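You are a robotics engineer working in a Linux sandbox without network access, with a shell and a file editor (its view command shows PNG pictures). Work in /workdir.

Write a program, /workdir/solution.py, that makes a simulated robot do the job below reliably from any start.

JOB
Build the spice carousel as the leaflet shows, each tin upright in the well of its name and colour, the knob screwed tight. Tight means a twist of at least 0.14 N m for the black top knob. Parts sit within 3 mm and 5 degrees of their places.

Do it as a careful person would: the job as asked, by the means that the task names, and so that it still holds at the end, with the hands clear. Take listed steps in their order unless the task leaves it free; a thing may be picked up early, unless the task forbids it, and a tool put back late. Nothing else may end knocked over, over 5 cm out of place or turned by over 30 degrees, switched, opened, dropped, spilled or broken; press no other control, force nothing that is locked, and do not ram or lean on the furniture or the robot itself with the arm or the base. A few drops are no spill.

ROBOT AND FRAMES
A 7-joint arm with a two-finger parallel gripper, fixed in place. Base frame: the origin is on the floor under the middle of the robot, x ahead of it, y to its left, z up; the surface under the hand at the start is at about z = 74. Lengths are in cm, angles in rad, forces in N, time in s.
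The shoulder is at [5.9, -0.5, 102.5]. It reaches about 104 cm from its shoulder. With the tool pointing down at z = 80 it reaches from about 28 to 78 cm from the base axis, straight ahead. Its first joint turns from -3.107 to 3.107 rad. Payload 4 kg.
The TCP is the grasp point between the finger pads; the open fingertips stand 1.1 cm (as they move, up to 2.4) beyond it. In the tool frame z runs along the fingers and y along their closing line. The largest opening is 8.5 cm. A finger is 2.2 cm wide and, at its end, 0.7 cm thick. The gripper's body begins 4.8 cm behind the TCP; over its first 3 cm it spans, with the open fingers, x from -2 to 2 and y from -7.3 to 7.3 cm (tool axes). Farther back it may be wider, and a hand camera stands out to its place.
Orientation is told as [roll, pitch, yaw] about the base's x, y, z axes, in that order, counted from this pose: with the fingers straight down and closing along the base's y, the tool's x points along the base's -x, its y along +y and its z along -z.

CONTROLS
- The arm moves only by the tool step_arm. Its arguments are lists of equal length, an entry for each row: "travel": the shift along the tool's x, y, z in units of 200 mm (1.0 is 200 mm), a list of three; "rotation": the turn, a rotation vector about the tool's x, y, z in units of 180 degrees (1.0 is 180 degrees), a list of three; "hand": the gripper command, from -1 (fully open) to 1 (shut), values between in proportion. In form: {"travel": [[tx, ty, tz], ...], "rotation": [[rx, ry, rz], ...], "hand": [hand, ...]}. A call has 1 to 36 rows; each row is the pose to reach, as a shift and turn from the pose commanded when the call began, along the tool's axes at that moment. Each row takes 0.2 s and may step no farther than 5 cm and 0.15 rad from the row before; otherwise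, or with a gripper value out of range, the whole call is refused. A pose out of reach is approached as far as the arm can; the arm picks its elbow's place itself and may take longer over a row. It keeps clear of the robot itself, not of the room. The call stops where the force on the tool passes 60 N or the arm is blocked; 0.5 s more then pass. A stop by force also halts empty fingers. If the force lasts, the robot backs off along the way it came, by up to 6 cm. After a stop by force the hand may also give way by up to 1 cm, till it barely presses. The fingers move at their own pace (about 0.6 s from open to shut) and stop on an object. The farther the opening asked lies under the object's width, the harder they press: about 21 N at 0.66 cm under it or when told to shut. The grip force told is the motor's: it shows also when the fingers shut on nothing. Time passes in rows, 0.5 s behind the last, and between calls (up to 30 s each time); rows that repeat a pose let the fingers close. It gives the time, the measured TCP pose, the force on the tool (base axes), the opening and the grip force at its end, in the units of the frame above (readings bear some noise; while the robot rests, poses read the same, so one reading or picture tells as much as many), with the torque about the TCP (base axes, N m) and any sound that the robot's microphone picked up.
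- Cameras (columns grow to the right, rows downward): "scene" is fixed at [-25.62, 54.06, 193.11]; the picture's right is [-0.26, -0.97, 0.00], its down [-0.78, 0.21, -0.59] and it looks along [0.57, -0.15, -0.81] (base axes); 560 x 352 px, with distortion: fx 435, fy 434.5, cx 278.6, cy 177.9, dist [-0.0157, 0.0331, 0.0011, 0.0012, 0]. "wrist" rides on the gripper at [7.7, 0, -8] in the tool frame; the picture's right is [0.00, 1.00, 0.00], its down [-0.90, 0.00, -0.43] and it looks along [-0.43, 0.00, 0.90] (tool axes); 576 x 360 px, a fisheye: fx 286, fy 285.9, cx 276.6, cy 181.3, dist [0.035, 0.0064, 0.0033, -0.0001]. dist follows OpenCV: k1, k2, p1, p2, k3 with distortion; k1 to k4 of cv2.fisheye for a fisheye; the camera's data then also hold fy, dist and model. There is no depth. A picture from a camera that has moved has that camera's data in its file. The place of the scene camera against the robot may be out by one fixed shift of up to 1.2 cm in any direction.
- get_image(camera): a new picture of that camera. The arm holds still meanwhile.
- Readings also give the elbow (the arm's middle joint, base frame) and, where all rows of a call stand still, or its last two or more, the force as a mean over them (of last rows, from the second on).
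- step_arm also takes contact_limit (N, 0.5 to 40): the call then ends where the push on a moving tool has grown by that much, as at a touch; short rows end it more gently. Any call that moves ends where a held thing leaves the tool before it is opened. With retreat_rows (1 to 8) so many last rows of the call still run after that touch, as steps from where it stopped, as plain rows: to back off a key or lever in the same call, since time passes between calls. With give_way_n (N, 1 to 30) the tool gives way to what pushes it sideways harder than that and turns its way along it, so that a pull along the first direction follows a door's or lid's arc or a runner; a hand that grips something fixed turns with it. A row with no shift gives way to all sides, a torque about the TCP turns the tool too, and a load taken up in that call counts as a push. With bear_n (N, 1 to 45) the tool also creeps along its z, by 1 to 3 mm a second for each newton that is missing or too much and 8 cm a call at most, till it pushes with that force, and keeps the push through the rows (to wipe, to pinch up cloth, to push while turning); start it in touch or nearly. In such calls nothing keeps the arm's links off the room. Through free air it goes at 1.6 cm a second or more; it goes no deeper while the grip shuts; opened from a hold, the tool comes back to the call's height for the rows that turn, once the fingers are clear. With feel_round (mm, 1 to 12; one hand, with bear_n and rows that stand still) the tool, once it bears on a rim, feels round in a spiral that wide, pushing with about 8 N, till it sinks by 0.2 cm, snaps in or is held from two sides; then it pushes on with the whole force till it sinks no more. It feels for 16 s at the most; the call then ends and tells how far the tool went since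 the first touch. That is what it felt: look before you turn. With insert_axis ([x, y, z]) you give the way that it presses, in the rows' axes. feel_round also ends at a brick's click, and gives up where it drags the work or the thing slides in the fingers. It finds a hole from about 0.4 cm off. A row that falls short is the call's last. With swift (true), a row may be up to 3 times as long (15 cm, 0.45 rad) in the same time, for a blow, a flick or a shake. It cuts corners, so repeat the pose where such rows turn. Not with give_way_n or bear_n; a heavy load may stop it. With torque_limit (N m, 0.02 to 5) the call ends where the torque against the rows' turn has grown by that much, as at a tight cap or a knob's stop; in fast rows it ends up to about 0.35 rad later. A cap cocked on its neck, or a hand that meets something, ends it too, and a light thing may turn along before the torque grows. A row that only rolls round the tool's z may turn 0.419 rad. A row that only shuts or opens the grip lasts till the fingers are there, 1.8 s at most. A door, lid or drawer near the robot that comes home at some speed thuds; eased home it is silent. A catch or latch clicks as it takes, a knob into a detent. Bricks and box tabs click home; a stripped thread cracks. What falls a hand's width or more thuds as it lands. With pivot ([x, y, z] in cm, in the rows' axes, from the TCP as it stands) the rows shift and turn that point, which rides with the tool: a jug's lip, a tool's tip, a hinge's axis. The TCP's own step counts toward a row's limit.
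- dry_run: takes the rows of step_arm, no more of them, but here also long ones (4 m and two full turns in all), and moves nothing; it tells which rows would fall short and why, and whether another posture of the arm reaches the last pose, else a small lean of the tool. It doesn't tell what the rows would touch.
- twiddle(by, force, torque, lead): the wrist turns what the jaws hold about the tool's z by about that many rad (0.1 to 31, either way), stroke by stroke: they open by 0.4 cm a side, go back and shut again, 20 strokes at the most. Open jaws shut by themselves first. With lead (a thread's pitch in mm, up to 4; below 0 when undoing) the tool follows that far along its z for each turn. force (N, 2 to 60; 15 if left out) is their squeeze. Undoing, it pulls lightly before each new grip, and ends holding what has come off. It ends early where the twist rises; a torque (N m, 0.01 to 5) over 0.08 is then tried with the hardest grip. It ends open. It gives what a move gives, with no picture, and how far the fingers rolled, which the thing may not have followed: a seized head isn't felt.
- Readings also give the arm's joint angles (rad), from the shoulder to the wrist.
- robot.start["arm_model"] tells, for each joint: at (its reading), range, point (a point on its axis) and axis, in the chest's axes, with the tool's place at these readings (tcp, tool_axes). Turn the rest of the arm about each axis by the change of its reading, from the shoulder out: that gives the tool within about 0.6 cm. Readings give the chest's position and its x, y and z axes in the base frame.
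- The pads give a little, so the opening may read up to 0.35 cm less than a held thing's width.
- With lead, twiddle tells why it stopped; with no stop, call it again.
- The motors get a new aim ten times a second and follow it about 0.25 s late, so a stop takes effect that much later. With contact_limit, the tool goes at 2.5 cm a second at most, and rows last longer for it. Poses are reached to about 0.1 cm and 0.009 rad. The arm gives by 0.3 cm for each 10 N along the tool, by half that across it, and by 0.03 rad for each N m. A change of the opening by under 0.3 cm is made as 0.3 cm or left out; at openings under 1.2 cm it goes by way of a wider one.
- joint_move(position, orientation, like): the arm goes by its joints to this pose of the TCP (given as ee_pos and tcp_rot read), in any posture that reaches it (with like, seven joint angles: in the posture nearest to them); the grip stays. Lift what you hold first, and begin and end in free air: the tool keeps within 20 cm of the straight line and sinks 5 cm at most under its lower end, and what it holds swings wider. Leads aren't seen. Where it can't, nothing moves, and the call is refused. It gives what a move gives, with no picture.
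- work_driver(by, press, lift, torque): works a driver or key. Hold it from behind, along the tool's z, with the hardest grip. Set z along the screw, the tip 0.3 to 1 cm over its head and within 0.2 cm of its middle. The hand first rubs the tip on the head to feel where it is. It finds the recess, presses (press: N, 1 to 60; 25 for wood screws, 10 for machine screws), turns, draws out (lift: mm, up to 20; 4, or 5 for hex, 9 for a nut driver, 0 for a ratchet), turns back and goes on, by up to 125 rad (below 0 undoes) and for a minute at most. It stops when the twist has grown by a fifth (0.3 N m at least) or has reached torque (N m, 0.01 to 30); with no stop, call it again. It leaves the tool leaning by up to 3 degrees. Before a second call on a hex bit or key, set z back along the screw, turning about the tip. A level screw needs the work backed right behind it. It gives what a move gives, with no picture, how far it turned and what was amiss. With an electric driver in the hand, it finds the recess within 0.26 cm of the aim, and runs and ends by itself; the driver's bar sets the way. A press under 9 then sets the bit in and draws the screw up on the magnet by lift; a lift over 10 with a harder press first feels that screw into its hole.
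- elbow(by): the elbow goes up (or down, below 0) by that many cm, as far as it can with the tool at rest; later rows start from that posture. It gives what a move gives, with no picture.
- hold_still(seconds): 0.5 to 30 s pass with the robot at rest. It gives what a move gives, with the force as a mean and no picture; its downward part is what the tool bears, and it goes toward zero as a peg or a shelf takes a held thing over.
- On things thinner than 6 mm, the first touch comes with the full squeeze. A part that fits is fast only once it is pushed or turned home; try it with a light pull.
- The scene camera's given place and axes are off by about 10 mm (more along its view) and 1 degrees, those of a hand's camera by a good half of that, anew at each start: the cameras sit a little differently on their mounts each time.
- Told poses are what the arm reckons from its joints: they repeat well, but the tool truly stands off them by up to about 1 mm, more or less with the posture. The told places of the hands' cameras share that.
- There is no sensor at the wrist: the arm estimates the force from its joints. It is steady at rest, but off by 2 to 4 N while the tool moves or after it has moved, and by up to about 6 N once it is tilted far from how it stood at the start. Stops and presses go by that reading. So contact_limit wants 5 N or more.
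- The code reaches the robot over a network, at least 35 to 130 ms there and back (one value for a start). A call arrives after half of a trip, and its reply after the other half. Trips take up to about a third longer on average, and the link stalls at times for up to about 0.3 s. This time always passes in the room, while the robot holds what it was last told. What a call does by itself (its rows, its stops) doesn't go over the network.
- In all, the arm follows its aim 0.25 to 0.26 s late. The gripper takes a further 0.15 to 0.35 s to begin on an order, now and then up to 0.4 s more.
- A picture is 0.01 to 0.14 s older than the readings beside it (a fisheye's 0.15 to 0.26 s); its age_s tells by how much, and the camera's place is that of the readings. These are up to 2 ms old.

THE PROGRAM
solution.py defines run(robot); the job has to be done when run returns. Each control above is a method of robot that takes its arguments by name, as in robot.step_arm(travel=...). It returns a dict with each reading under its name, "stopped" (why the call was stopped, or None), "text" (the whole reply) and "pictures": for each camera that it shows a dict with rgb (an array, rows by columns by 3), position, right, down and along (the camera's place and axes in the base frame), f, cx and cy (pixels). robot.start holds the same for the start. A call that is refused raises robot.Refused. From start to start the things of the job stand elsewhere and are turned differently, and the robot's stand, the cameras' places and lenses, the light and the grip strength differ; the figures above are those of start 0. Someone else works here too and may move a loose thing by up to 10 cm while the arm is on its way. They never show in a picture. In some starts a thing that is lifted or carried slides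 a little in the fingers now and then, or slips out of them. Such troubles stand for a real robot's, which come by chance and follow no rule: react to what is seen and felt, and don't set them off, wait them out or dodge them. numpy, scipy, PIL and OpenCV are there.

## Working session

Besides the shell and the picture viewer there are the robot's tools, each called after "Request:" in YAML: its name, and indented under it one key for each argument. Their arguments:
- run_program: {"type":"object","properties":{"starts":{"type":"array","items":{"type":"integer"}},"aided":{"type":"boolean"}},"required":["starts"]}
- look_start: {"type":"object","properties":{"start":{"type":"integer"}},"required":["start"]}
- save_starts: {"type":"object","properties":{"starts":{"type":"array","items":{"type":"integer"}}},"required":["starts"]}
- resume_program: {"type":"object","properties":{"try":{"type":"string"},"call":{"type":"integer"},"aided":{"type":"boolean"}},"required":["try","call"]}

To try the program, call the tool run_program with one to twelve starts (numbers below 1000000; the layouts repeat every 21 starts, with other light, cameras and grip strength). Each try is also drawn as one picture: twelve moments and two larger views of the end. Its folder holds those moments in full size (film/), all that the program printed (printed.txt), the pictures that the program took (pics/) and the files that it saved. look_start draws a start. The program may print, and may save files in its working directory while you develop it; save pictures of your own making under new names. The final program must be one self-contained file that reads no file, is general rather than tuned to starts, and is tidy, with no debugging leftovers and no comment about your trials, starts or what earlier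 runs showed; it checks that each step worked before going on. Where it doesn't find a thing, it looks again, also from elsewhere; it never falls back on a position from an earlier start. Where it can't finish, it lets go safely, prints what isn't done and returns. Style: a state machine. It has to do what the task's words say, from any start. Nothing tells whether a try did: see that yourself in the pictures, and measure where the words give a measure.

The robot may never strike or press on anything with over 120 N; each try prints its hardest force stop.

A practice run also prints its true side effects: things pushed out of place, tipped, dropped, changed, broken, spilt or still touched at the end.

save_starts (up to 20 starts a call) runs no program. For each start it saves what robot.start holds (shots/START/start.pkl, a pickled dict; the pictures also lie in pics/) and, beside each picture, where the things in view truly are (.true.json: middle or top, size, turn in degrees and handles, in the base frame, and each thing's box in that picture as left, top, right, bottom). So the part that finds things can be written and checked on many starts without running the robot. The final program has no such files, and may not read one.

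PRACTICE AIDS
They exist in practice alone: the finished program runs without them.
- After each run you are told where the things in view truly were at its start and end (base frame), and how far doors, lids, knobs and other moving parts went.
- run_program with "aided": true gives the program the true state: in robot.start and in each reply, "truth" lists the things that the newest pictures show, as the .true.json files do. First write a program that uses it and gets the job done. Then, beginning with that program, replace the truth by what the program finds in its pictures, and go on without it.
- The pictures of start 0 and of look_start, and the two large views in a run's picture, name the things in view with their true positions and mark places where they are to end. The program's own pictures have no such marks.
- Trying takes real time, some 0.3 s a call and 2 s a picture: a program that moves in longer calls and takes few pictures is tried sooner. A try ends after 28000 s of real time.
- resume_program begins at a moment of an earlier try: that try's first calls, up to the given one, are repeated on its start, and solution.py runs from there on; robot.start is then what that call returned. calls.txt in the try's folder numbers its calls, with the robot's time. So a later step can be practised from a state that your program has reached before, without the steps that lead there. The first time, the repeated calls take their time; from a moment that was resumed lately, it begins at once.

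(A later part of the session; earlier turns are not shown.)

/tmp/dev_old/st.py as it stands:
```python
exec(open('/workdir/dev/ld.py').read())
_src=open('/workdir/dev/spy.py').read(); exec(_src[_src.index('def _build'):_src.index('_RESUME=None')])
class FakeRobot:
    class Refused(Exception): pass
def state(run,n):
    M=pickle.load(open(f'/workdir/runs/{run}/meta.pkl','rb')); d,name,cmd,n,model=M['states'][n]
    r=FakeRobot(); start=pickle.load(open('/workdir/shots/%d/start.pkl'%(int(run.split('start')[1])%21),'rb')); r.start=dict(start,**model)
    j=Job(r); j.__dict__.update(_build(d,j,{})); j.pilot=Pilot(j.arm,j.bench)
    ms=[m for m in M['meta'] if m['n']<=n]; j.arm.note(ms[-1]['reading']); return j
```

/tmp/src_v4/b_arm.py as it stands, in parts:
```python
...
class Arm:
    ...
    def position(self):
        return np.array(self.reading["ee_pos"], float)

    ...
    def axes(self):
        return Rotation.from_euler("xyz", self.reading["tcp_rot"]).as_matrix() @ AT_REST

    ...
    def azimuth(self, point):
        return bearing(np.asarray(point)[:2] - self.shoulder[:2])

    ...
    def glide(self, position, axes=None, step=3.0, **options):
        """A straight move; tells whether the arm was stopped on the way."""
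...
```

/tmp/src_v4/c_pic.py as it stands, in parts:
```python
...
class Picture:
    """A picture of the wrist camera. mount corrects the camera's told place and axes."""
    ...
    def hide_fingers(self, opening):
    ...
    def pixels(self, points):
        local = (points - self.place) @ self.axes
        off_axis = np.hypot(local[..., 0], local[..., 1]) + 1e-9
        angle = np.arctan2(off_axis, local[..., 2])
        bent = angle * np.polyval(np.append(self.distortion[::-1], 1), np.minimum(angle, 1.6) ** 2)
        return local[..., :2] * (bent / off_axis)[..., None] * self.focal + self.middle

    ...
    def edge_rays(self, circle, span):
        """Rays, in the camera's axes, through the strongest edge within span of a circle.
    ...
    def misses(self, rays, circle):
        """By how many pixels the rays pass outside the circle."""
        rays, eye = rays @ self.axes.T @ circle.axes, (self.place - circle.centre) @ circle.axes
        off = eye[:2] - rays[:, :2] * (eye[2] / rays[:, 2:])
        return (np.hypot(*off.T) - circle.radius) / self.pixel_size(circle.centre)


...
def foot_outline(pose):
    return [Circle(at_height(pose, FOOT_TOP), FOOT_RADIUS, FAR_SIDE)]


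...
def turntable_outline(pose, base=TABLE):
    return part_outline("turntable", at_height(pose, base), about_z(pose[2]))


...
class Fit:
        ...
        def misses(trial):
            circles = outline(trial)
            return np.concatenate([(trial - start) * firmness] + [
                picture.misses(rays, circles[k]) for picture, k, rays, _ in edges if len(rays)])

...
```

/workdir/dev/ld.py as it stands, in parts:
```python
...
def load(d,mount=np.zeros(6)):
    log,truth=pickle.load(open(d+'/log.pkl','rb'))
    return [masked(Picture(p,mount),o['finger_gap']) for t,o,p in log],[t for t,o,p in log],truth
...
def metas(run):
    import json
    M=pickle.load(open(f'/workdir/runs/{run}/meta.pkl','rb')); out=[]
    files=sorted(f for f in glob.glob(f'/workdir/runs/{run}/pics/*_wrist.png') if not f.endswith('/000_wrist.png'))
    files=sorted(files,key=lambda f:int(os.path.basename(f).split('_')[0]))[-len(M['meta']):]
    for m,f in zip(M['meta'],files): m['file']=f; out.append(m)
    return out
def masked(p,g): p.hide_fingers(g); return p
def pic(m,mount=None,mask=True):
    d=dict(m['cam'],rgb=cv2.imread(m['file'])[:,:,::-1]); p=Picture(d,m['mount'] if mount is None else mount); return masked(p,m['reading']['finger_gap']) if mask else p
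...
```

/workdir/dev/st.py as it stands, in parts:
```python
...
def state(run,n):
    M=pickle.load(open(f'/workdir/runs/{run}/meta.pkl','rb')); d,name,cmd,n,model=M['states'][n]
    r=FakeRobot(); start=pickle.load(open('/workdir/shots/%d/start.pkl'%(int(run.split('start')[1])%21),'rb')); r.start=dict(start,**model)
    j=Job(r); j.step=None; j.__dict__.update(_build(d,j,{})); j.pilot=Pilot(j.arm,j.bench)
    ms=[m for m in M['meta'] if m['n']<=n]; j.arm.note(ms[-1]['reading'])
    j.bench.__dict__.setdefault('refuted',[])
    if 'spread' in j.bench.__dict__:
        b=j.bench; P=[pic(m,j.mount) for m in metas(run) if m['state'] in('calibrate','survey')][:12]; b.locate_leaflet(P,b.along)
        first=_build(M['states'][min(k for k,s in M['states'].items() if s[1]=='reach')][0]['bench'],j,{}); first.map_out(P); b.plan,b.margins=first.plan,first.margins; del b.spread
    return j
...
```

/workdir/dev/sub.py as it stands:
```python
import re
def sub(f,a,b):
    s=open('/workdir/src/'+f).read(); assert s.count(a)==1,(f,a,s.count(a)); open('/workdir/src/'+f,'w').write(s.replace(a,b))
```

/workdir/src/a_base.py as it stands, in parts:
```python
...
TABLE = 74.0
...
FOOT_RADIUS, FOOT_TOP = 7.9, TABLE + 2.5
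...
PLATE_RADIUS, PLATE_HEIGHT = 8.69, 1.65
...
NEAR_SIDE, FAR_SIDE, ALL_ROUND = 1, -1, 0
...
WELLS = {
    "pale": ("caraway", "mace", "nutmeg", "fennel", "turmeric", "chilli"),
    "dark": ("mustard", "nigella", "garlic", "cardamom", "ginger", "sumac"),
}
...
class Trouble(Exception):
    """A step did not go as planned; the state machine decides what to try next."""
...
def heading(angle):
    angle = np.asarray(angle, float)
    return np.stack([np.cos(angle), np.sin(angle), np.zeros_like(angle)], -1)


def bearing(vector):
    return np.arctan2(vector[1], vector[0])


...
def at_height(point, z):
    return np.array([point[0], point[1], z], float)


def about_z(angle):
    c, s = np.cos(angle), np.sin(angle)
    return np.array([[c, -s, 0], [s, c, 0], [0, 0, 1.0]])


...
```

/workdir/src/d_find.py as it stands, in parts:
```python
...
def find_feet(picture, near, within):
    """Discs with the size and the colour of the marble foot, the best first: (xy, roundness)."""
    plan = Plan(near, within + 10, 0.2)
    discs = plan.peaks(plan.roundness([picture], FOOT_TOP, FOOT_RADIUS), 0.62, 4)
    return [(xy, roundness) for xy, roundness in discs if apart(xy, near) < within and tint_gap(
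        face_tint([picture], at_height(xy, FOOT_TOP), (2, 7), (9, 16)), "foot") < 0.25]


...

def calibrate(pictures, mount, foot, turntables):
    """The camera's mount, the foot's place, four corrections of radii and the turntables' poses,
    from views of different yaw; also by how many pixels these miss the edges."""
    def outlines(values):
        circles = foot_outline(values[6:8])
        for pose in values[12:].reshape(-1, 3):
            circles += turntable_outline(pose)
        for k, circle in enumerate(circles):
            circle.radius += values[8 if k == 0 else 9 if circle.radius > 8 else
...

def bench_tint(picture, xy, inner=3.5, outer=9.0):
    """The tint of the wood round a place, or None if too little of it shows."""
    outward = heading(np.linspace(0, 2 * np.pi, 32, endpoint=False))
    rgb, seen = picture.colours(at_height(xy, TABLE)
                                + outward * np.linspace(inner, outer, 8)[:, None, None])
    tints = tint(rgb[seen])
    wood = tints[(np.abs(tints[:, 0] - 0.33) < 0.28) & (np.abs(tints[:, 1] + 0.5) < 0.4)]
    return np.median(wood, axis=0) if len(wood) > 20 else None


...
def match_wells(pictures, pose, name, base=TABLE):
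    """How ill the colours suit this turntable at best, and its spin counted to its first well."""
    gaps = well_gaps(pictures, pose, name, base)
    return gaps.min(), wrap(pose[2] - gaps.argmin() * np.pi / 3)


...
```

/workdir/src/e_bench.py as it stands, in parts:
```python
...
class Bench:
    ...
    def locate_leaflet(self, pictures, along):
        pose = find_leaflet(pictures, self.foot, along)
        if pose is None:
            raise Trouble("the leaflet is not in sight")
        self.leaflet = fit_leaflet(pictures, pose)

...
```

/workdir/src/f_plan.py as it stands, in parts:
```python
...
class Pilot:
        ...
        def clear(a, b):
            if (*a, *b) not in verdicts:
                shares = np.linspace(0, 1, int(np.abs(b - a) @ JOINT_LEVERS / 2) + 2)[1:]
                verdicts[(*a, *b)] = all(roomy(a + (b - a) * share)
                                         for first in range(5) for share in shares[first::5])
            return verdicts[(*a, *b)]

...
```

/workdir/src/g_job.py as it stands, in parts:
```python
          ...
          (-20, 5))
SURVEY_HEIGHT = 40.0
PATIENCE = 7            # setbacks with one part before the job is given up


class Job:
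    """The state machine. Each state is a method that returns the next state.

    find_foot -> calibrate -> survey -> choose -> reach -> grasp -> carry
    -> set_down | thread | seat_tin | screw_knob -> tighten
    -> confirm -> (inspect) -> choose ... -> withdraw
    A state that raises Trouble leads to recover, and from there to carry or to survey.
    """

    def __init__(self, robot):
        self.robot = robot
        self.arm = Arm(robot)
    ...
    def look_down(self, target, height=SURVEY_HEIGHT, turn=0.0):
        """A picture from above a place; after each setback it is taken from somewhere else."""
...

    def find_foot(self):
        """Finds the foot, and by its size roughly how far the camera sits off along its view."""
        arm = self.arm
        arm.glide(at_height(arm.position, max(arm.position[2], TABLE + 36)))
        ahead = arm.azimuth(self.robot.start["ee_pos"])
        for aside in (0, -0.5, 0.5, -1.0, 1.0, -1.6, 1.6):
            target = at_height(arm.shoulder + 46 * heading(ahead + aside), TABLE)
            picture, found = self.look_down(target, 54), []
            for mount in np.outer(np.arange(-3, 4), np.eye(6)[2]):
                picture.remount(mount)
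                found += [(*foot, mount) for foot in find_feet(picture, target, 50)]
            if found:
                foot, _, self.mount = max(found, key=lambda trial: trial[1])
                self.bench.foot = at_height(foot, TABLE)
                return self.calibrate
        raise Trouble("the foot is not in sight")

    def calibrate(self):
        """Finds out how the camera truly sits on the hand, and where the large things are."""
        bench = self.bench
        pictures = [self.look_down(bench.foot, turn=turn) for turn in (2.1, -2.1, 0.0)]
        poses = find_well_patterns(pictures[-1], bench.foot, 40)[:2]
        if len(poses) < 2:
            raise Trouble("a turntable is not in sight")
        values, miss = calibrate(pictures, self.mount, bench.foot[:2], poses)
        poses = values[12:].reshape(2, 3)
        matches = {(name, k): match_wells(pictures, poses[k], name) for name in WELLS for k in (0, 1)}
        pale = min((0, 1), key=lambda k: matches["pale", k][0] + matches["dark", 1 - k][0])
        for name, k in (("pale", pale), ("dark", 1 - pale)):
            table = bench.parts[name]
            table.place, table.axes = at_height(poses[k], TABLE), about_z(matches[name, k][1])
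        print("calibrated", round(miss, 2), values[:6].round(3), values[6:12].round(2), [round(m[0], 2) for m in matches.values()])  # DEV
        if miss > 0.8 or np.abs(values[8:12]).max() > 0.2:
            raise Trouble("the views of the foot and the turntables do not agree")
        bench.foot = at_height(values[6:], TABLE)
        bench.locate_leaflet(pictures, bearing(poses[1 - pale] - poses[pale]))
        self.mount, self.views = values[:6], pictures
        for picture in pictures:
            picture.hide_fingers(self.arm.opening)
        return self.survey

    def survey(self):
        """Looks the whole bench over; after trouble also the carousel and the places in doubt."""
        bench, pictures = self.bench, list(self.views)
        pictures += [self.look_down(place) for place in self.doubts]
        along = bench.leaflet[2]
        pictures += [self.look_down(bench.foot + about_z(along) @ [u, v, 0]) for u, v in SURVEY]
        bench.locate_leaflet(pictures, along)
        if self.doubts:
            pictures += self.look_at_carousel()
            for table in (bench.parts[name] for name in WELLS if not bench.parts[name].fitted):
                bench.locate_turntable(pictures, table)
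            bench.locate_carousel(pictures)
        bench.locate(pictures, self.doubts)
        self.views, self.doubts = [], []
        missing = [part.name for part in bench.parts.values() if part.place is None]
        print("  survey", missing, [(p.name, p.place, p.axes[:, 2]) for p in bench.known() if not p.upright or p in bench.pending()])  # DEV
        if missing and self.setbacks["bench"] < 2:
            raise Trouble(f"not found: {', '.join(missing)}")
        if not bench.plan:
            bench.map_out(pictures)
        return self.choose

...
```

```bash
cd /workdir && sed -i 's/ms=\[m for m in M\[.meta.\] if m\[.n.\]<=n\]; j.arm.note/ms=[m for m in M["meta"] if m["n"]<=n] or M["meta"][:1]; j.arm.note/' dev/st.py && cat > /tmp/t12.py <<'E'
# calibration under made-up mount errors
exec(open('/workdir/dev/st.py').read())
_p=print
for run in sys.argv[1:]:
    ms=metas(run); good=[m for m in ms if m['state']=='survey'][0]; rng=np.random.default_rng(int(run.split('start')[1]))
    ff=[m for m in ms if m['state']=='find_foot'][-1]; cal=[m for m in ms if m['state']=='calibrate'][:3]
    out=[]
    for dz in (None,-2.8,2.8):
        err=None if dz is None else np.array([*rng.normal(0,.6,2),dz,*rng.normal(0,.015,3)])
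        def fake(m,mount):
            p=pic(m,good['mount'],False); c=dict(m['cam'],rgb=cv2.imread(m['file'])[:,:,::-1])
            if err is not None:
                A=p.axes@Rotation.from_rotvec(err[3:]).as_matrix().T; c.update(position=p.place-A@err[:3],right=A[:,0],down=A[:,1],along=A[:,2])
            return masked(Picture(c,mount),8.5)
        class R:
            start=pickle.load(open('/workdir/shots/%d/start.pkl'%(int(run.split('start')[1])%21),'rb'))
        j=Job(R); j.arm.glide=lambda *a,**k:None; q=[ff]+cal; j.look_down=lambda *a,**k:fake(q.pop(0),j.mount)
        print=lambda *a:None
        try:
            j.find_foot(); z=j.mount[2]; j.calibrate(); out.append((z,round(j.mount[2],2),(j.bench.foot-good['foot'])[:2]))
        except Exception as e: out.append(repr(e))
        print=_p
    print(run,*[o if isinstance(o,str) else '| %.0f %.2f %s'%o for o in out])
E
(python3 /tmp/t12.py $(ls runs | grep ^028) > /tmp/o1.txt 2>&1 &
python3 /tmp/t12.py $(ls runs | grep -E '^027') > /tmp/o2.txt 2>&1; wait; cat /tmp/o1.txt /tmp/o2.txt | cut -c1-400)
```

```text
028_start110 | 0 -0.84 [ 0. -0.] | -2 -2.79 [0. 0.] | 3 2.80 [0. 0.]
028_start111 Trouble('the views of the foot and the turntables do not agree') | -2 -2.80 [ 0. -0.] | 3 2.79 [0. 0.]
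028_start117 | 2 1.74 [0.33 0.84] | -2 -2.84 [0.33 0.84] | 3 2.77 [0.33 0.84]
028_start118 | 2 0.46 [0. 0.] | -3 -2.79 [0. 0.] | 3 2.80 [0. 0.]
028_start119 | 1 0.30 [0. 0.] | -2 -2.79 [0. 0.] | 3 2.80 [0. 0.]
028_start120 | 0 -0.67 [-0. -0.] | -2 -2.80 [-0.  0.] | 3 2.80 [-0.  0.]
028_start121 | 2 -0.08 [0. 0.] | -2 -2.80 [ 0. -0.] IndexError('pop from empty list')
028_start122 | 1 -0.32 [ 0. -0.] | -3 -2.81 [ 0. -0.] | 3 2.81 [0. 0.]
028_start123 | 2 0.98 [0. 0.] | -2 -2.80 [-0. -0.] | 3 2.80 [0. 0.]
028_start124 | 2 0.55 [-0. -0.] | -1 -2.80 [-0.  0.] | 3 2.79 [-0. -0.]
028_start125 | 3 0.88 [0.03 0.04] | -1 -2.47 [-0.61 -2.57] | 3 2.81 [0. 0.]
028_start132 | 1 -0.24 [-0. -0.] | -1 -2.81 [-0. -0.] | 3 2.80 [-0. -0.]
027_start105 | 2 -0.15 [-0.  0.] | -2 -2.80 [-0.  0.] | 3 2.80 [-0.  0.]
027_start106 | 1 0.07 [ 0. -0.] | -2 -2.80 [-0. -0.] | 3 2.80 [ 0. -0.]
027_start107 | 1 -0.64 [-0.  0.] | -1 -2.79 [-0.  0.] | 3 2.80 [0. 0.]
027_start108 | 2 1.08 [-0.  0.] | -2 -2.81 [-0. -0.] | 3 2.80 [-0.  0.]
027_start109 | 1 -0.31 [-0. -0.] | -1 -2.80 [0. 0.] | 3 2.80 [-0. -0.]
027_start110 | 0 -0.89 [-0. -0.] | -2 -2.79 [-0.  0.] | 3 2.80 [-0. -0.]
027_start111 | 2 -0.04 [ 0. -0.] | -2 -2.80 [0. 0.] | 3 2.80 [ 0. -0.]
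027_start112 | 1 -0.16 [0. 0.] | -2 -2.80 [-0. -0.] | 3 2.80 [ 0. -0.]
027_start113 | 1 -0.49 [ 0. -0.] | -2 -2.84 [-0. -0.] | 3 2.80 [0. 0.]
027_start114 | 2 -0.05 [-0.  0.] | 0 -2.80 [-0. -0.] | 3 2.80 [-0.  0.]
027_start115 | 2 0.73 [-0. -0.] | -1 -2.81 [-0. -0.] | 3 2.80 [-0. -0.]
027_start116 | 1 0.04 [-0.  0.] | -3 -2.80 [0. 0.] | 3 2.80 [0. 0.]
```

```bash
cd /workdir && cat > /tmp/t13.py <<'E'
src=open('/tmp/t12.py').read().replace("        print=lambda *a:None\n","")
src=src.replace("_p=print","""_p=print
import scipy.optimize as so
def least_squares(*a,**k):
    r=so.least_squares(*a,**k); print('   ',r.x[:12],r.x[12:],round(r.cost),r.nfev); return r
_ff=find_feet; _fw=find_well_patterns
def find_feet(p,n,w):
    r=_ff(p,n,w)
    if w<10: print('   feet',r)
    return r
def find_well_patterns(p,n,w):
    r=_fw(p,n,w); print('   wells',r); return r
""").replace("(None,-2.8,2.8)","(None,-2.8)")
exec(src)
E
python3 /tmp/t13.py 028_start111 028_start125 | cut -c1-220
```

```text
   wells [array([42.52, 48.22,  0.8 ]), array([65.77, 18.82,  0.8 ]), array([39.97, 38.62,  0.77])]
   feet [(array([51.22, 29.07]), 0.7828856960579473)]
   wells [array([43.12, 47.77,  0.8 ])]
   wells [array([66.52, 18.37,  0.8 ])]
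   feet [(array([50.82, 30.07]), 0.784056081917601)]
   wells [array([42.97, 48.97,  0.8 ])]
   wells [array([66.22, 19.57,  0.8 ])]
   feet [(array([50.42, 29.47]), 0.7772362321925768)]
   wells [array([42.52, 48.22,  0.8 ])]
   wells [array([65.77, 18.82,  0.8 ])]
    [ 0.31  0.06  0.69  0.01 -0.    0.01 50.75 29.53 -0.    0.   -0.   -0.  ] [42.65 49.04  0.8  66.56 18.43  0.8 ] 2 13
    [ 0.28 -0.17 -0.07 -0.   -0.   -0.   50.74 28.95  0.02 -0.03  0.1   0.36] [42.37 49.05  0.82 66.72 18.41  0.81] 349 12
    [ 0.28 -0.2  -0.1  -0.   -0.   -0.   50.74 28.94  0.03 -0.04  0.11  0.42] [42.35 49.06  0.82 66.78 18.42  0.81] 253 11
    [ 0.29 -0.19 -0.05 -0.   -0.   -0.   50.74 28.94  0.02 -0.04  0.11  0.45] [42.35 49.03  0.82 66.76 18.43  0.81] 140 7
calibrated 0.28 [ 0.29 -0.19 -0.05 -0.   -0.   -0.  ] [50.74 28.94  0.02 -0.04  0.11  0.45] [np.float64(0.08), np.float64(0.66), np.float64(0.56), np.float64(0.1)]
   wells [array([42.37, 47.72,  0.8 ]), array([66.37, 17.87,  0.8 ]), array([50.47, 28.82,  0.98]), array([56.62, 15.32,  0.77])]
   feet [(array([51.62, 29.07]), 0.943255410887062)]
   wells [array([43.27, 48.77,  0.84])]
   wells [array([67.42, 18.77,  0.8 ])]
   feet [(array([50.22, 29.67]), 0.9378487667559035)]
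   wells [array([41.77, 49.52,  0.8 ])]
   wells [array([65.92, 19.52,  0.8 ])]
   feet [(array([50.42, 28.07]), 0.9392401861867123)]
   wells [array([42.37, 47.72,  0.8 ])]
   wells [array([66.37, 17.87,  0.8 ])]
    [-0.1  -0.3  -2.49  0.01 -0.01  0.01 50.73 28.94 -0.   -0.   -0.    0.  ] [42.52 48.96  0.8  66.63 18.49  0.8 ] 1 20
    [-0.2  -0.49 -2.81  0.   -0.01  0.   50.74 28.94  0.02 -0.01  0.04  0.09] [42.38 48.95  0.82 66.67 18.45  0.81] 273 12
    [-0.18 -0.51 -2.79  0.   -0.01  0.   50.74 28.94  0.01 -0.01  0.04  0.05] [42.38 48.92  0.82 66.68 18.47  0.82] 173 7
    [-0.19 -0.5  -2.8   0.   -0.01  0.   50.74 28.94  0.01 -0.01  0.06  0.01] [42.37 48.93  0.82 66.71 18.47  0.82] 121 6
calibrated 0.25 [-0.19 -0.5  -2.8   0.   -0.01  0.  ] [50.74 28.94  0.01 -0.01  0.06  0.01] [np.float64(0.1), np.float64(0.65), np.float64(0.57), np.float64(0.1)]
  leaflet 0.9490280852333899 [73.24 29.44 -0.79]
028_start111 Trouble('the views of the foot and the turntables do not agree') | -2 -2.80 [ 0. -0.]
   wells [array([69.95, 12.93,  0.87]), array([36.2 , 38.43,  0.77])]
   feet [(array([52.8 , 30.23]), 0.676138585649789)]
   wells [array([69.95, 13.08,  0.87])]
   wells []
   feet [(array([52.6 , 30.43]), 0.6414001538078704)]
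   wells []
   wells [array([35.75, 38.58,  0.8 ])]
   feet [(array([52.6 , 30.03]), 0.645200177984916)]
   wells [array([69.95, 12.93,  0.87])]
   wells [array([36.2 , 38.43,  0.77])]
    [ 0.18 -0.04  2.57 -0.   -0.01  0.   52.64 30.23 -0.    0.   -0.   -0.  ] [69.99 12.85  0.87 35.82 38.65  0.77] 2 16
    [ 0.53  0.2   1.26 -0.   -0.02  0.01 52.56 29.94  0.12 -0.06  0.13  0.17] [70.22 11.86  0.85 35.13 38.9   0.78] 365 12
    [ 0.46 -0.    0.91 -0.01 -0.02  0.   52.61 29.68 -0.01 -0.06  0.17  0.21] [70.5  11.68  0.85 34.89 38.82  0.79] 223 11
    [ 0.45 -0.1   0.88 -0.01 -0.02 -0.   52.62 29.6  -0.06 -0.06  0.17  0.2 ] [70.62 11.71  0.85 34.85 38.74  0.8 ] 162 9
calibrated 0.44 [ 0.45 -0.1   0.88 -0.01 -0.02 -0.01] [52.62 29.6  -0.06 -0.06  0.17  0.2 ] [np.float64(0.65), np.float64(0.13), np.float64(0.23), np.float64(0.57)]
  leaflet 0.9503378129173389 [65.62 38.1  -0.96]
   wells [array([69.55,  9.98,  0.87]), array([35.2 , 35.78,  0.8 ])]
   feet []
   wells []
   wells []
   feet []
   wells []
   wells []
   feet [(array([52.  , 27.23]), 0.7926618056991188)]
   wells [array([69.55,  9.98,  0.87])]
   wells [array([35.2 , 35.78,  0.8 ])]
    [ 0.    0.   -1.   -0.    0.    0.   52.   27.23 -0.    0.    0.   -0.  ] [69.55  9.98  0.87 35.2  35.78  0.8 ] 0 13
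    [ 0.29  0.19 -2.28 -0.   -0.   -0.01 52.04 27.   -0.03 -0.01  0.05  0.09] [70.03  9.47  0.87 34.45 35.83  0.81] 346 12
    [ 0.28  0.06 -2.47 -0.01 -0.   -0.01 52.01 26.98  0.    0.    0.06  0.07] [69.94  9.28  0.86 34.36 35.99  0.8 ] 184 11
    [ 0.27  0.08 -2.47 -0.01 -0.   -0.   51.98 26.99  0.   -0.    0.06  0.05] [69.85  9.21  0.85 34.37 36.07  0.8 ] 115 9
calibrated 0.36 [ 0.27  0.08 -2.47 -0.01 -0.01 -0.  ] [51.98 26.99  0.   -0.    0.06  0.05] [np.float64(0.73), np.float64(0.5), np.float64(0.3), np.float64(0.53)]
  leaflet 0.45213704841896646 [68.48 38.99 -0.96]
028_start125 | 3 0.88 [0.03 0.04] | -1 -2.47 [-0.61 -2.57]
```

```bash
cd /workdir && python3 - <<'E'
exec(open('/workdir/dev/sub.py').read())
s=open('src/d_find.py').read()
a=s.index('def calibrate('); b=s.index('def bench_tint')
s=s[:a]+'''def calibrate(pictures, foot, mount):
    """From views of different yaw and a guess at the camera's mount, fits that mount, the foot's
    place, four small corrections of radii and the poses of the two turntables."""
    def outlines(values):
        circles = foot_outline(values[6:8])
        for pose in values[12:].reshape(-1, 3):
            circles += turntable_outline(pose)
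        for k, circle in enumerate(circles):
            group = 8 if k == 0 else 9 if circle.radius > 8 else 10 if circle.side == NEAR_SIDE else 11
            circle.radius += 0.12 * np.tanh(values[group])
        return circles

    def remount(values):
        for picture in pictures:
            picture.remount(values[:6])
        return np.append((values[:6] - mount) / [1, 1, 1, 0.02, 0.02, 0.02], 2 * values[8:12])

    pictures[-1].remount(mount)
    turntables = find_well_patterns(pictures[-1], foot, 40)[:2]
    fit = Fit(np.concatenate([mount, foot, np.zeros(4), *turntables]), 0, 0)
    if len(turntables) < 2:
        return fit
    remount(fit.pose)
    landmarks = []
    for picture in pictures:
        sightings = [(6, FOOT_TOP, xy) for xy, _ in find_feet(picture, foot, 8)[:1]]
        for k, pose in enumerate(turntables):
            sightings += [(12 + 3 * k, TABLE + PLATE_HEIGHT, found)
                          for found in find_well_patterns(picture, pose, 7)[:1]]
        landmarks += [(picture, k, z, picture.pixels(at_height(xy, z))) for k, z, xy in sightings]

    def landmark_misses(trial):
        return np.concatenate([remount(trial), (trial - fit.pose) * 0.01] + [
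            picture.pixels(at_height(trial[k:], z)) - pixel for picture, k, z, pixel in landmarks])

    def edge_misses(trial):
        prior, circles = remount(trial), outlines(trial)
        return np.concatenate([prior] + [
            picture.misses(rays, circles[k]) for picture, k, rays, _ in edges if len(rays)])

    fit.pose = least_squares(landmark_misses, fit.pose, loss="soft_l1").x
    for span in (0.45, 0.25, 0.15):
        remount(fit.pose)
        edges = [(picture, k, *picture.edge_rays(circle, span))
                 for picture in pictures for k, circle in enumerate(outlines(fit.pose))]
        best = least_squares(edge_misses, fit.pose, loss="cauchy", f_scale=0.6, x_scale="jac",
                             max_nfev=12)
        fit = Fit(best.x, int(np.sum(np.abs(best.fun[10:]) < 1)), sum(edge[3] for edge in edges))
    return fit


'''+s[b:]
open('src/d_find.py','w').write(s)
sub('d_find.py','FOOT_TOP, FOOT_RADIUS), 0.62, 4)','FOOT_TOP, FOOT_RADIUS + 0.15), 0.62, 4)')
s=open('src/g_job.py').read()
a=s.index('    def find_foot('); b=s.index('    def survey(')
s=s[:a]+'''    def find_foot(self):
        arm = self.arm
        arm.glide(at_height(arm.position, max(arm.position[2], TABLE + 36)))
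        ahead = arm.azimuth(self.robot.start["ee_pos"])
        for aside in (0, -0.5, 0.5, -1.0, 1.0, -1.6, 1.6):
            target = at_height(arm.shoulder + 46 * heading(ahead + aside), TABLE)
            picture, feet = self.look_down(target, 54), []
            for mount in MOUNTS:
                picture.remount(mount)
                feet += find_feet(picture, target, 50)
            if feet:
                self.bench.foot = at_height(max(feet, key=lambda foot: foot[1])[0], TABLE)
                return self.calibrate
        raise Trouble("the foot is not in sight")

    def calibrate(self):
        """Finds out how the camera truly sits on the hand, and where the large things are."""
        bench = self.bench
        pictures = [self.look_down(bench.foot, turn=turn) for turn in (2.1, -2.1, 0.0)]
        fit = max((calibrate(pictures, bench.foot[:2], mount) for mount in MOUNTS),
                  key=lambda trial: trial.share)
        print("calibrated", round(fit.share, 2), fit.pose[:6].round(3), fit.pose[6:12].round(2))  # DEV
        if fit.share < 0.45:
            raise Trouble("the foot and the turntables do not show alike in all views")
        self.mount, bench.foot = fit.pose[:6], at_height(fit.pose[6:], TABLE)
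        for picture in pictures:
            picture.remount(self.mount)
            picture.hide_fingers(self.arm.opening)
        poses = fit.pose[12:].reshape(2, 3)
        matches = {(name, k): match_wells(pictures, poses[k], name) for name in WELLS for k in (0, 1)}
        pale = min((0, 1), key=lambda k: matches["pale", k][0] + matches["dark", 1 - k][0])
        for name, k in (("pale", pale), ("dark", 1 - pale)):
            table = bench.parts[name]
            table.place, table.axes = at_height(poses[k], TABLE), about_z(matches[name, k][1])
        print("  matches", np.round([m[0] for m in matches.values()], 2))  # DEV
        bench.locate_leaflet(pictures, bearing(poses[1 - pale] - poses[pale]))
        self.views = pictures
        return self.survey

'''+s[b:]
s=s.replace('''SURVEY_HEIGHT = 40.0
''','''SURVEY_HEIGHT = 40.0
MOUNTS = np.outer((0, 2, -2), np.eye(6)[2])     # guesses: the camera's place is least sure along its view
''')
open('src/g_job.py','w').write(s)
s=open('/tmp/t12.py').read()
s=s.replace("j.find_foot(); z=j.mount[2]; j.calibrate(); out.append((z,","S.clear(); j.find_foot(); j.calibrate(); out.append((np.array(S),").replace("'| %.0f %.2f %s'","'| %s %.2f %s'").replace("_p=print\n","_p=print; S=[]; _c=calibrate\ndef calibrate(*a):\n    f=_c(*a); S.append(f.share); return f\n",1).replace("out.append(repr(e))","out.append(repr(e)[:30]+str(np.array(S)))")
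open('/tmp/t12.py','w').write(s)
E
(timeout 570 python3 /tmp/t12.py $(ls runs | grep ^028) > /tmp/o1.txt 2>&1 &
timeout 570 python3 /tmp/t12.py $(ls runs | grep -E '^027') > /tmp/o2.txt 2>&1; wait; cat /tmp/o1.txt /tmp/o2.txt | cut -c1-400)
```

```text
028_start110 | [0.9 0.9 0.9] -0.84 [0. 0.] | [0.89 0.78 0.9 ] -2.80 [0. 0.] | [0.8  0.9  0.44] 2.80 [-0.  0.]
028_start111 | [0.88 0.85 0.87] -0.04 [-0.  0.] | [0.88 0.45 0.87] -2.80 [ 0. -0.] | [0.88 0.88 0.39] 2.79 [ 0. -0.]
028_start117 | [0.85 0.85 0.71] 1.75 [0.34 0.84] | [0.85 0.39 0.85] -2.83 [0.33 0.84] | [0.81 0.85 0.43] 2.77 [0.33 0.84]
028_start118 | [0.89 0.89 0.85] 0.46 [0. 0.] | [0.78 0.38 0.89] -2.80 [ 0. -0.] | [0.76 0.89 0.43] 2.80 [ 0. -0.]
028_start119 | [0.9 0.9 0.9] 0.30 [0. 0.] | [0.56 0.4  0.9 ] -2.80 [ 0. -0.] | [0.78 0.9  0.41] 2.80 [0. 0.]
028_start120 | [0.9 0.9 0.9] -0.68 [-0.  0.] | [0.91 0.91 0.9 ] -2.80 [-0.  0.] | [0.79 0.9  0.79] 2.80 [0. 0.]
028_start121 | [0.9 0.9 0.9] -0.08 [ 0. -0.] | [0.9  0.77 0.9 ] -2.80 [0. 0.] IndexError('pop from empty lis[]
028_start122 | [0.86 0.86 0.87] -0.32 [ 0. -0.] | [0.86 0.59 0.86] -2.80 [ 0. -0.] | [0.73 0.87 0.73] 2.80 [ 0. -0.]
028_start123 | [0.88 0.88 0.77] 0.97 [0. 0.] | [0.88 0.77 0.88] -2.81 [0. 0.] | [0.88 0.88 0.88] 2.80 [-0. -0.]
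028_start124 | [0.9 0.9 0.8] 0.55 [-0. -0.] | [0.89 0.9  0.89] -2.80 [ 0. -0.] | [0.89 0.9  0.46] 2.80 [ 0. -0.]
028_start125 | [0.87 0.87 0.7 ] 0.61 [0. 0.] | [0.64 0.57 0.87] -2.79 [0. 0.] | [0.75 0.87 0.37] 2.79 [0. 0.]
028_start132 | [0.86 0.86 0.86] -0.24 [ 0. -0.] | [0.79 0.76 0.86] -2.80 [0. 0.] | [0.76 0.86 0.42] 2.80 [ 0. -0.]
027_start105 | [0.88 0.88 0.88] -0.15 [-0.  0.] | [0.88 0.76 0.88] -2.80 [-0. -0.] | [0.76 0.88 0.74] 2.80 [ 0. -0.]
027_start106 | [0.9 0.9 0.9] 0.08 [ 0. -0.] | [0.9  0.53 0.9 ] -2.80 [ 0. -0.] | [0.75 0.9  0.42] 2.80 [-0.  0.]
027_start107 | [0.87 0.86 0.87] -0.65 [ 0. -0.] | [0.86 0.75 0.86] -2.80 [ 0. -0.] | [0.72 0.87 0.75] 2.80 [-0. -0.]
027_start108 | [0.9  0.9  0.91] 1.08 [ 0. -0.] | [0.9  0.79 0.9 ] -2.80 [-0.  0.] | [0.78 0.9  0.61] 2.80 [ 0. -0.]
027_start109 | [0.9 0.9 0.9] -0.31 [-0.  0.] | [0.9 0.9 0.9] -2.80 [-0. -0.] | [0.89 0.89 0.9 ] 2.80 [ 0. -0.]
027_start110 | [0.9  0.87 0.9 ] -0.89 [-0. -0.] | [0.89 0.79 0.9 ] -2.80 [0. 0.] | [0.8  0.9  0.45] 2.80 [-0. -0.]
027_start111 | [0.88 0.88 0.88] -0.03 [0. 0.] | [0.88 0.4  0.88] -2.80 [0. 0.] | [0.88 0.88 0.39] 2.80 [0. 0.]
027_start112 | [0.9  0.89 0.89] -0.16 [ 0. -0.] | [0.49 0.35 0.89] -2.80 [ 0. -0.] | [0.79 0.89 0.46] 2.80 [ 0. -0.]
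027_start113 | [0.9  0.84 0.89] -0.49 [-0.  0.] | [0.59 0.6  0.9 ] -2.80 [ 0. -0.] | [0.72 0.9  0.42] 2.80 [-0.  0.]
027_start114 | [0.88 0.88 0.88] -0.05 [-0. -0.] | [0.87 0.88 0.88] -2.80 [-0. -0.] | [0.88 0.88 0.88] 2.80 [-0.  0.]
027_start115 | [0.89 0.89 0.76] 0.73 [-0. -0.] | [0.89 0.76 0.89] -2.80 [-0. -0.] | [0.76 0.89 0.45] 2.80 [-0. -0.]
027_start116 | [0.91 0.9  0.91] 0.04 [0. 0.] | [0.79 0.77 0.91] -2.79 [-0. -0.] | [0.68 0.91 0.78] 2.81 [0. 0.]
```

```bash
cd /workdir && python3 - <<'E'
exec(open('/workdir/dev/sub.py').read())
sub('g_job.py','if fit.share < 0.45:','if fit.share < 0.7:')
E
cat dev/build.py; sed -n 70,100p dev/spy.py; python3 dev/build.py dev --resume 028_start118 511; sed -n 508,514p runs/028_start118/calls.txt | cut -c1-150
```

```text
"""build.py final | dev [hook.py] [--resume RUN CALL]"""
import sys,glob,pickle,zlib,base64
src=''.join(open(f).read() for f in sorted(glob.glob('/workdir/src/*.py')))
a=sys.argv[1:]
if a[0]=='dev':
    src=src.replace('state = state()\n','state = self.step(state)\n')
    src+=open('/workdir/dev/spy.py').read()
    if '--resume' in a:
        i=a.index('--resume'); st=pickle.load(open(f'/workdir/runs/{a[i+1]}/meta.pkl','rb'))['states'][int(a[i+2])]
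        print('resume in state',st[1]); src+='\n_RESUME=%r\n'%base64.b64encode(zlib.compress(pickle.dumps(st))).decode(); a=a[:i]
    for h in a[1:]: src+='\n'+open(h).read()
else: src=''.join(l for l in src.splitlines(True) if not l.rstrip().endswith('# DEV'))
open('/workdir/solution.py','w').write(src); compile(src,'solution.py','exec')
        st=_pk.loads(_dump(j,state)); b=st[0]['bench'][2]
        if b['plan']: b['plan'],b['margins']=_keep.setdefault(0,(b['plan'],b['margins']))
        states[spy.n]=st+(model,)
        if _HOOK:
            r=_HOOK(j,state)
            if r is not False: return r
        return state()
    j.step=step
    try: j.run(first)
    except Exception: print('CRASH',_tb.format_exc()[-1500:])
    print('Done in %.0f s, %d calls, fitted %d'%(_tm.time()-t0,spy.n,sum(p.fitted for p in j.bench.parts.values())))
    _pk.dump(dict(meta=spy.meta,states=states,truths=spy.truths),open('meta.pkl','wb'))
resume in state survey
508 820.6 s step_arm
509 821.9 s step_arm
510 823.5 s step_arm
511 824.9 s step_arm
512 827.1 s joint_move
513 827.9 s step_arm
514 828.0 s get_image
```

Request:
resume_program:
  try: "028_start118"
  call: 511
  aided: true

```text
start 118: the program ran to its end; ended at 1221 s after 126 calls; force stops 0; side effects: none; picture: runs/029_start118/film.png
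truly, at the start (base frame, cm): carousel foot middle [54.7, 21.9, 84.3], turned -42.0 degrees; chilli tin middle [45.7, 7.0, 76.7], turned 11.0 degrees; turmeric tin middle [25.5, 30.8, 76.7], turned -129.0 degrees; fennel tin middle [76.1, -18.9, 76.7], turned -139.0 degrees; nutmeg tin middle [6.3, 47.1, 76.7], turned -141.0 degrees; mace tin middle [17.8, 53.0, 76.7], turned -135.0 degrees; caraway tin middle [79.8, -13.3, 76.7], turned 8.0 degrees; pale wooden turntable middle [36.9, 39.2, 75.8], turned -45.0 degrees; white bearing ring middle [28.0, 23.4, 74.5], turned 21.0 degrees; sumac tin middle [40.4, 58.0, 76.7], turned 53.0 degrees; ginger tin middle [67.2, -8.1, 76.7], turned -154.0 degrees; cardamom tin middle [23.8, 44.5, 76.7], turned 18.0 degrees; garlic tin middle [61.1, -14.0, 76.7], turned -28.0 degrees; nigella tin middle [53.7, -3.9, 76.7], turned 92.0 degrees; mustard tin middle [11.2, 41.4, 76.7], turned 7.0 degrees; dark wooden turntable middle [72.2, 8.5, 75.8], turned -125.0 degrees
truly, at the end (base frame, cm): carousel foot middle [54.7, 21.9, 84.3], turned -42.0 degrees; chilli tin middle [49.3, 19.8, 80.9], turned 78.0 degrees; turmeric tin middle [53.8, 16.1, 80.8], turned -137.0 degrees; fennel tin middle [59.3, 18.1, 80.8], turned -35.0 degrees; pale wooden turntable middle [54.7, 21.9, 79.3], turned -70.0 degrees; sumac tin middle [49.4, 24.1, 91.2], turned 49.0 degrees; ginger tin middle [50.1, 18.3, 91.2], turned -139.0 degrees; cardamom tin middle [55.4, 16.2, 91.2], turned 10.0 degrees; garlic tin middle [60.0, 19.8, 91.2], turned -65.0 degrees; nigella tin middle [59.2, 25.5, 91.2], turned 108.0 degrees; mustard tin middle [53.8, 27.6, 91.2], turned -15.0 degrees; dark wooden turntable middle [54.7, 22.0, 89.7], turned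 -112.0 degrees; brass collar middle [54.7, 21.9, 92.5], turned 141.0 degrees; black top knob middle [54.7, 21.9, 95.3], turned -68.0 degrees
Done: the carousel is built.
Done in 384 s, 635 calls, fitted 19
```

```bash
cd /workdir && python3 dev/build.py dev && df -h /workdir | tail -1 && du -sh runs
```

```text
/dev/vda        252G  3.2G   79G   4% /
1.8G	runs
```

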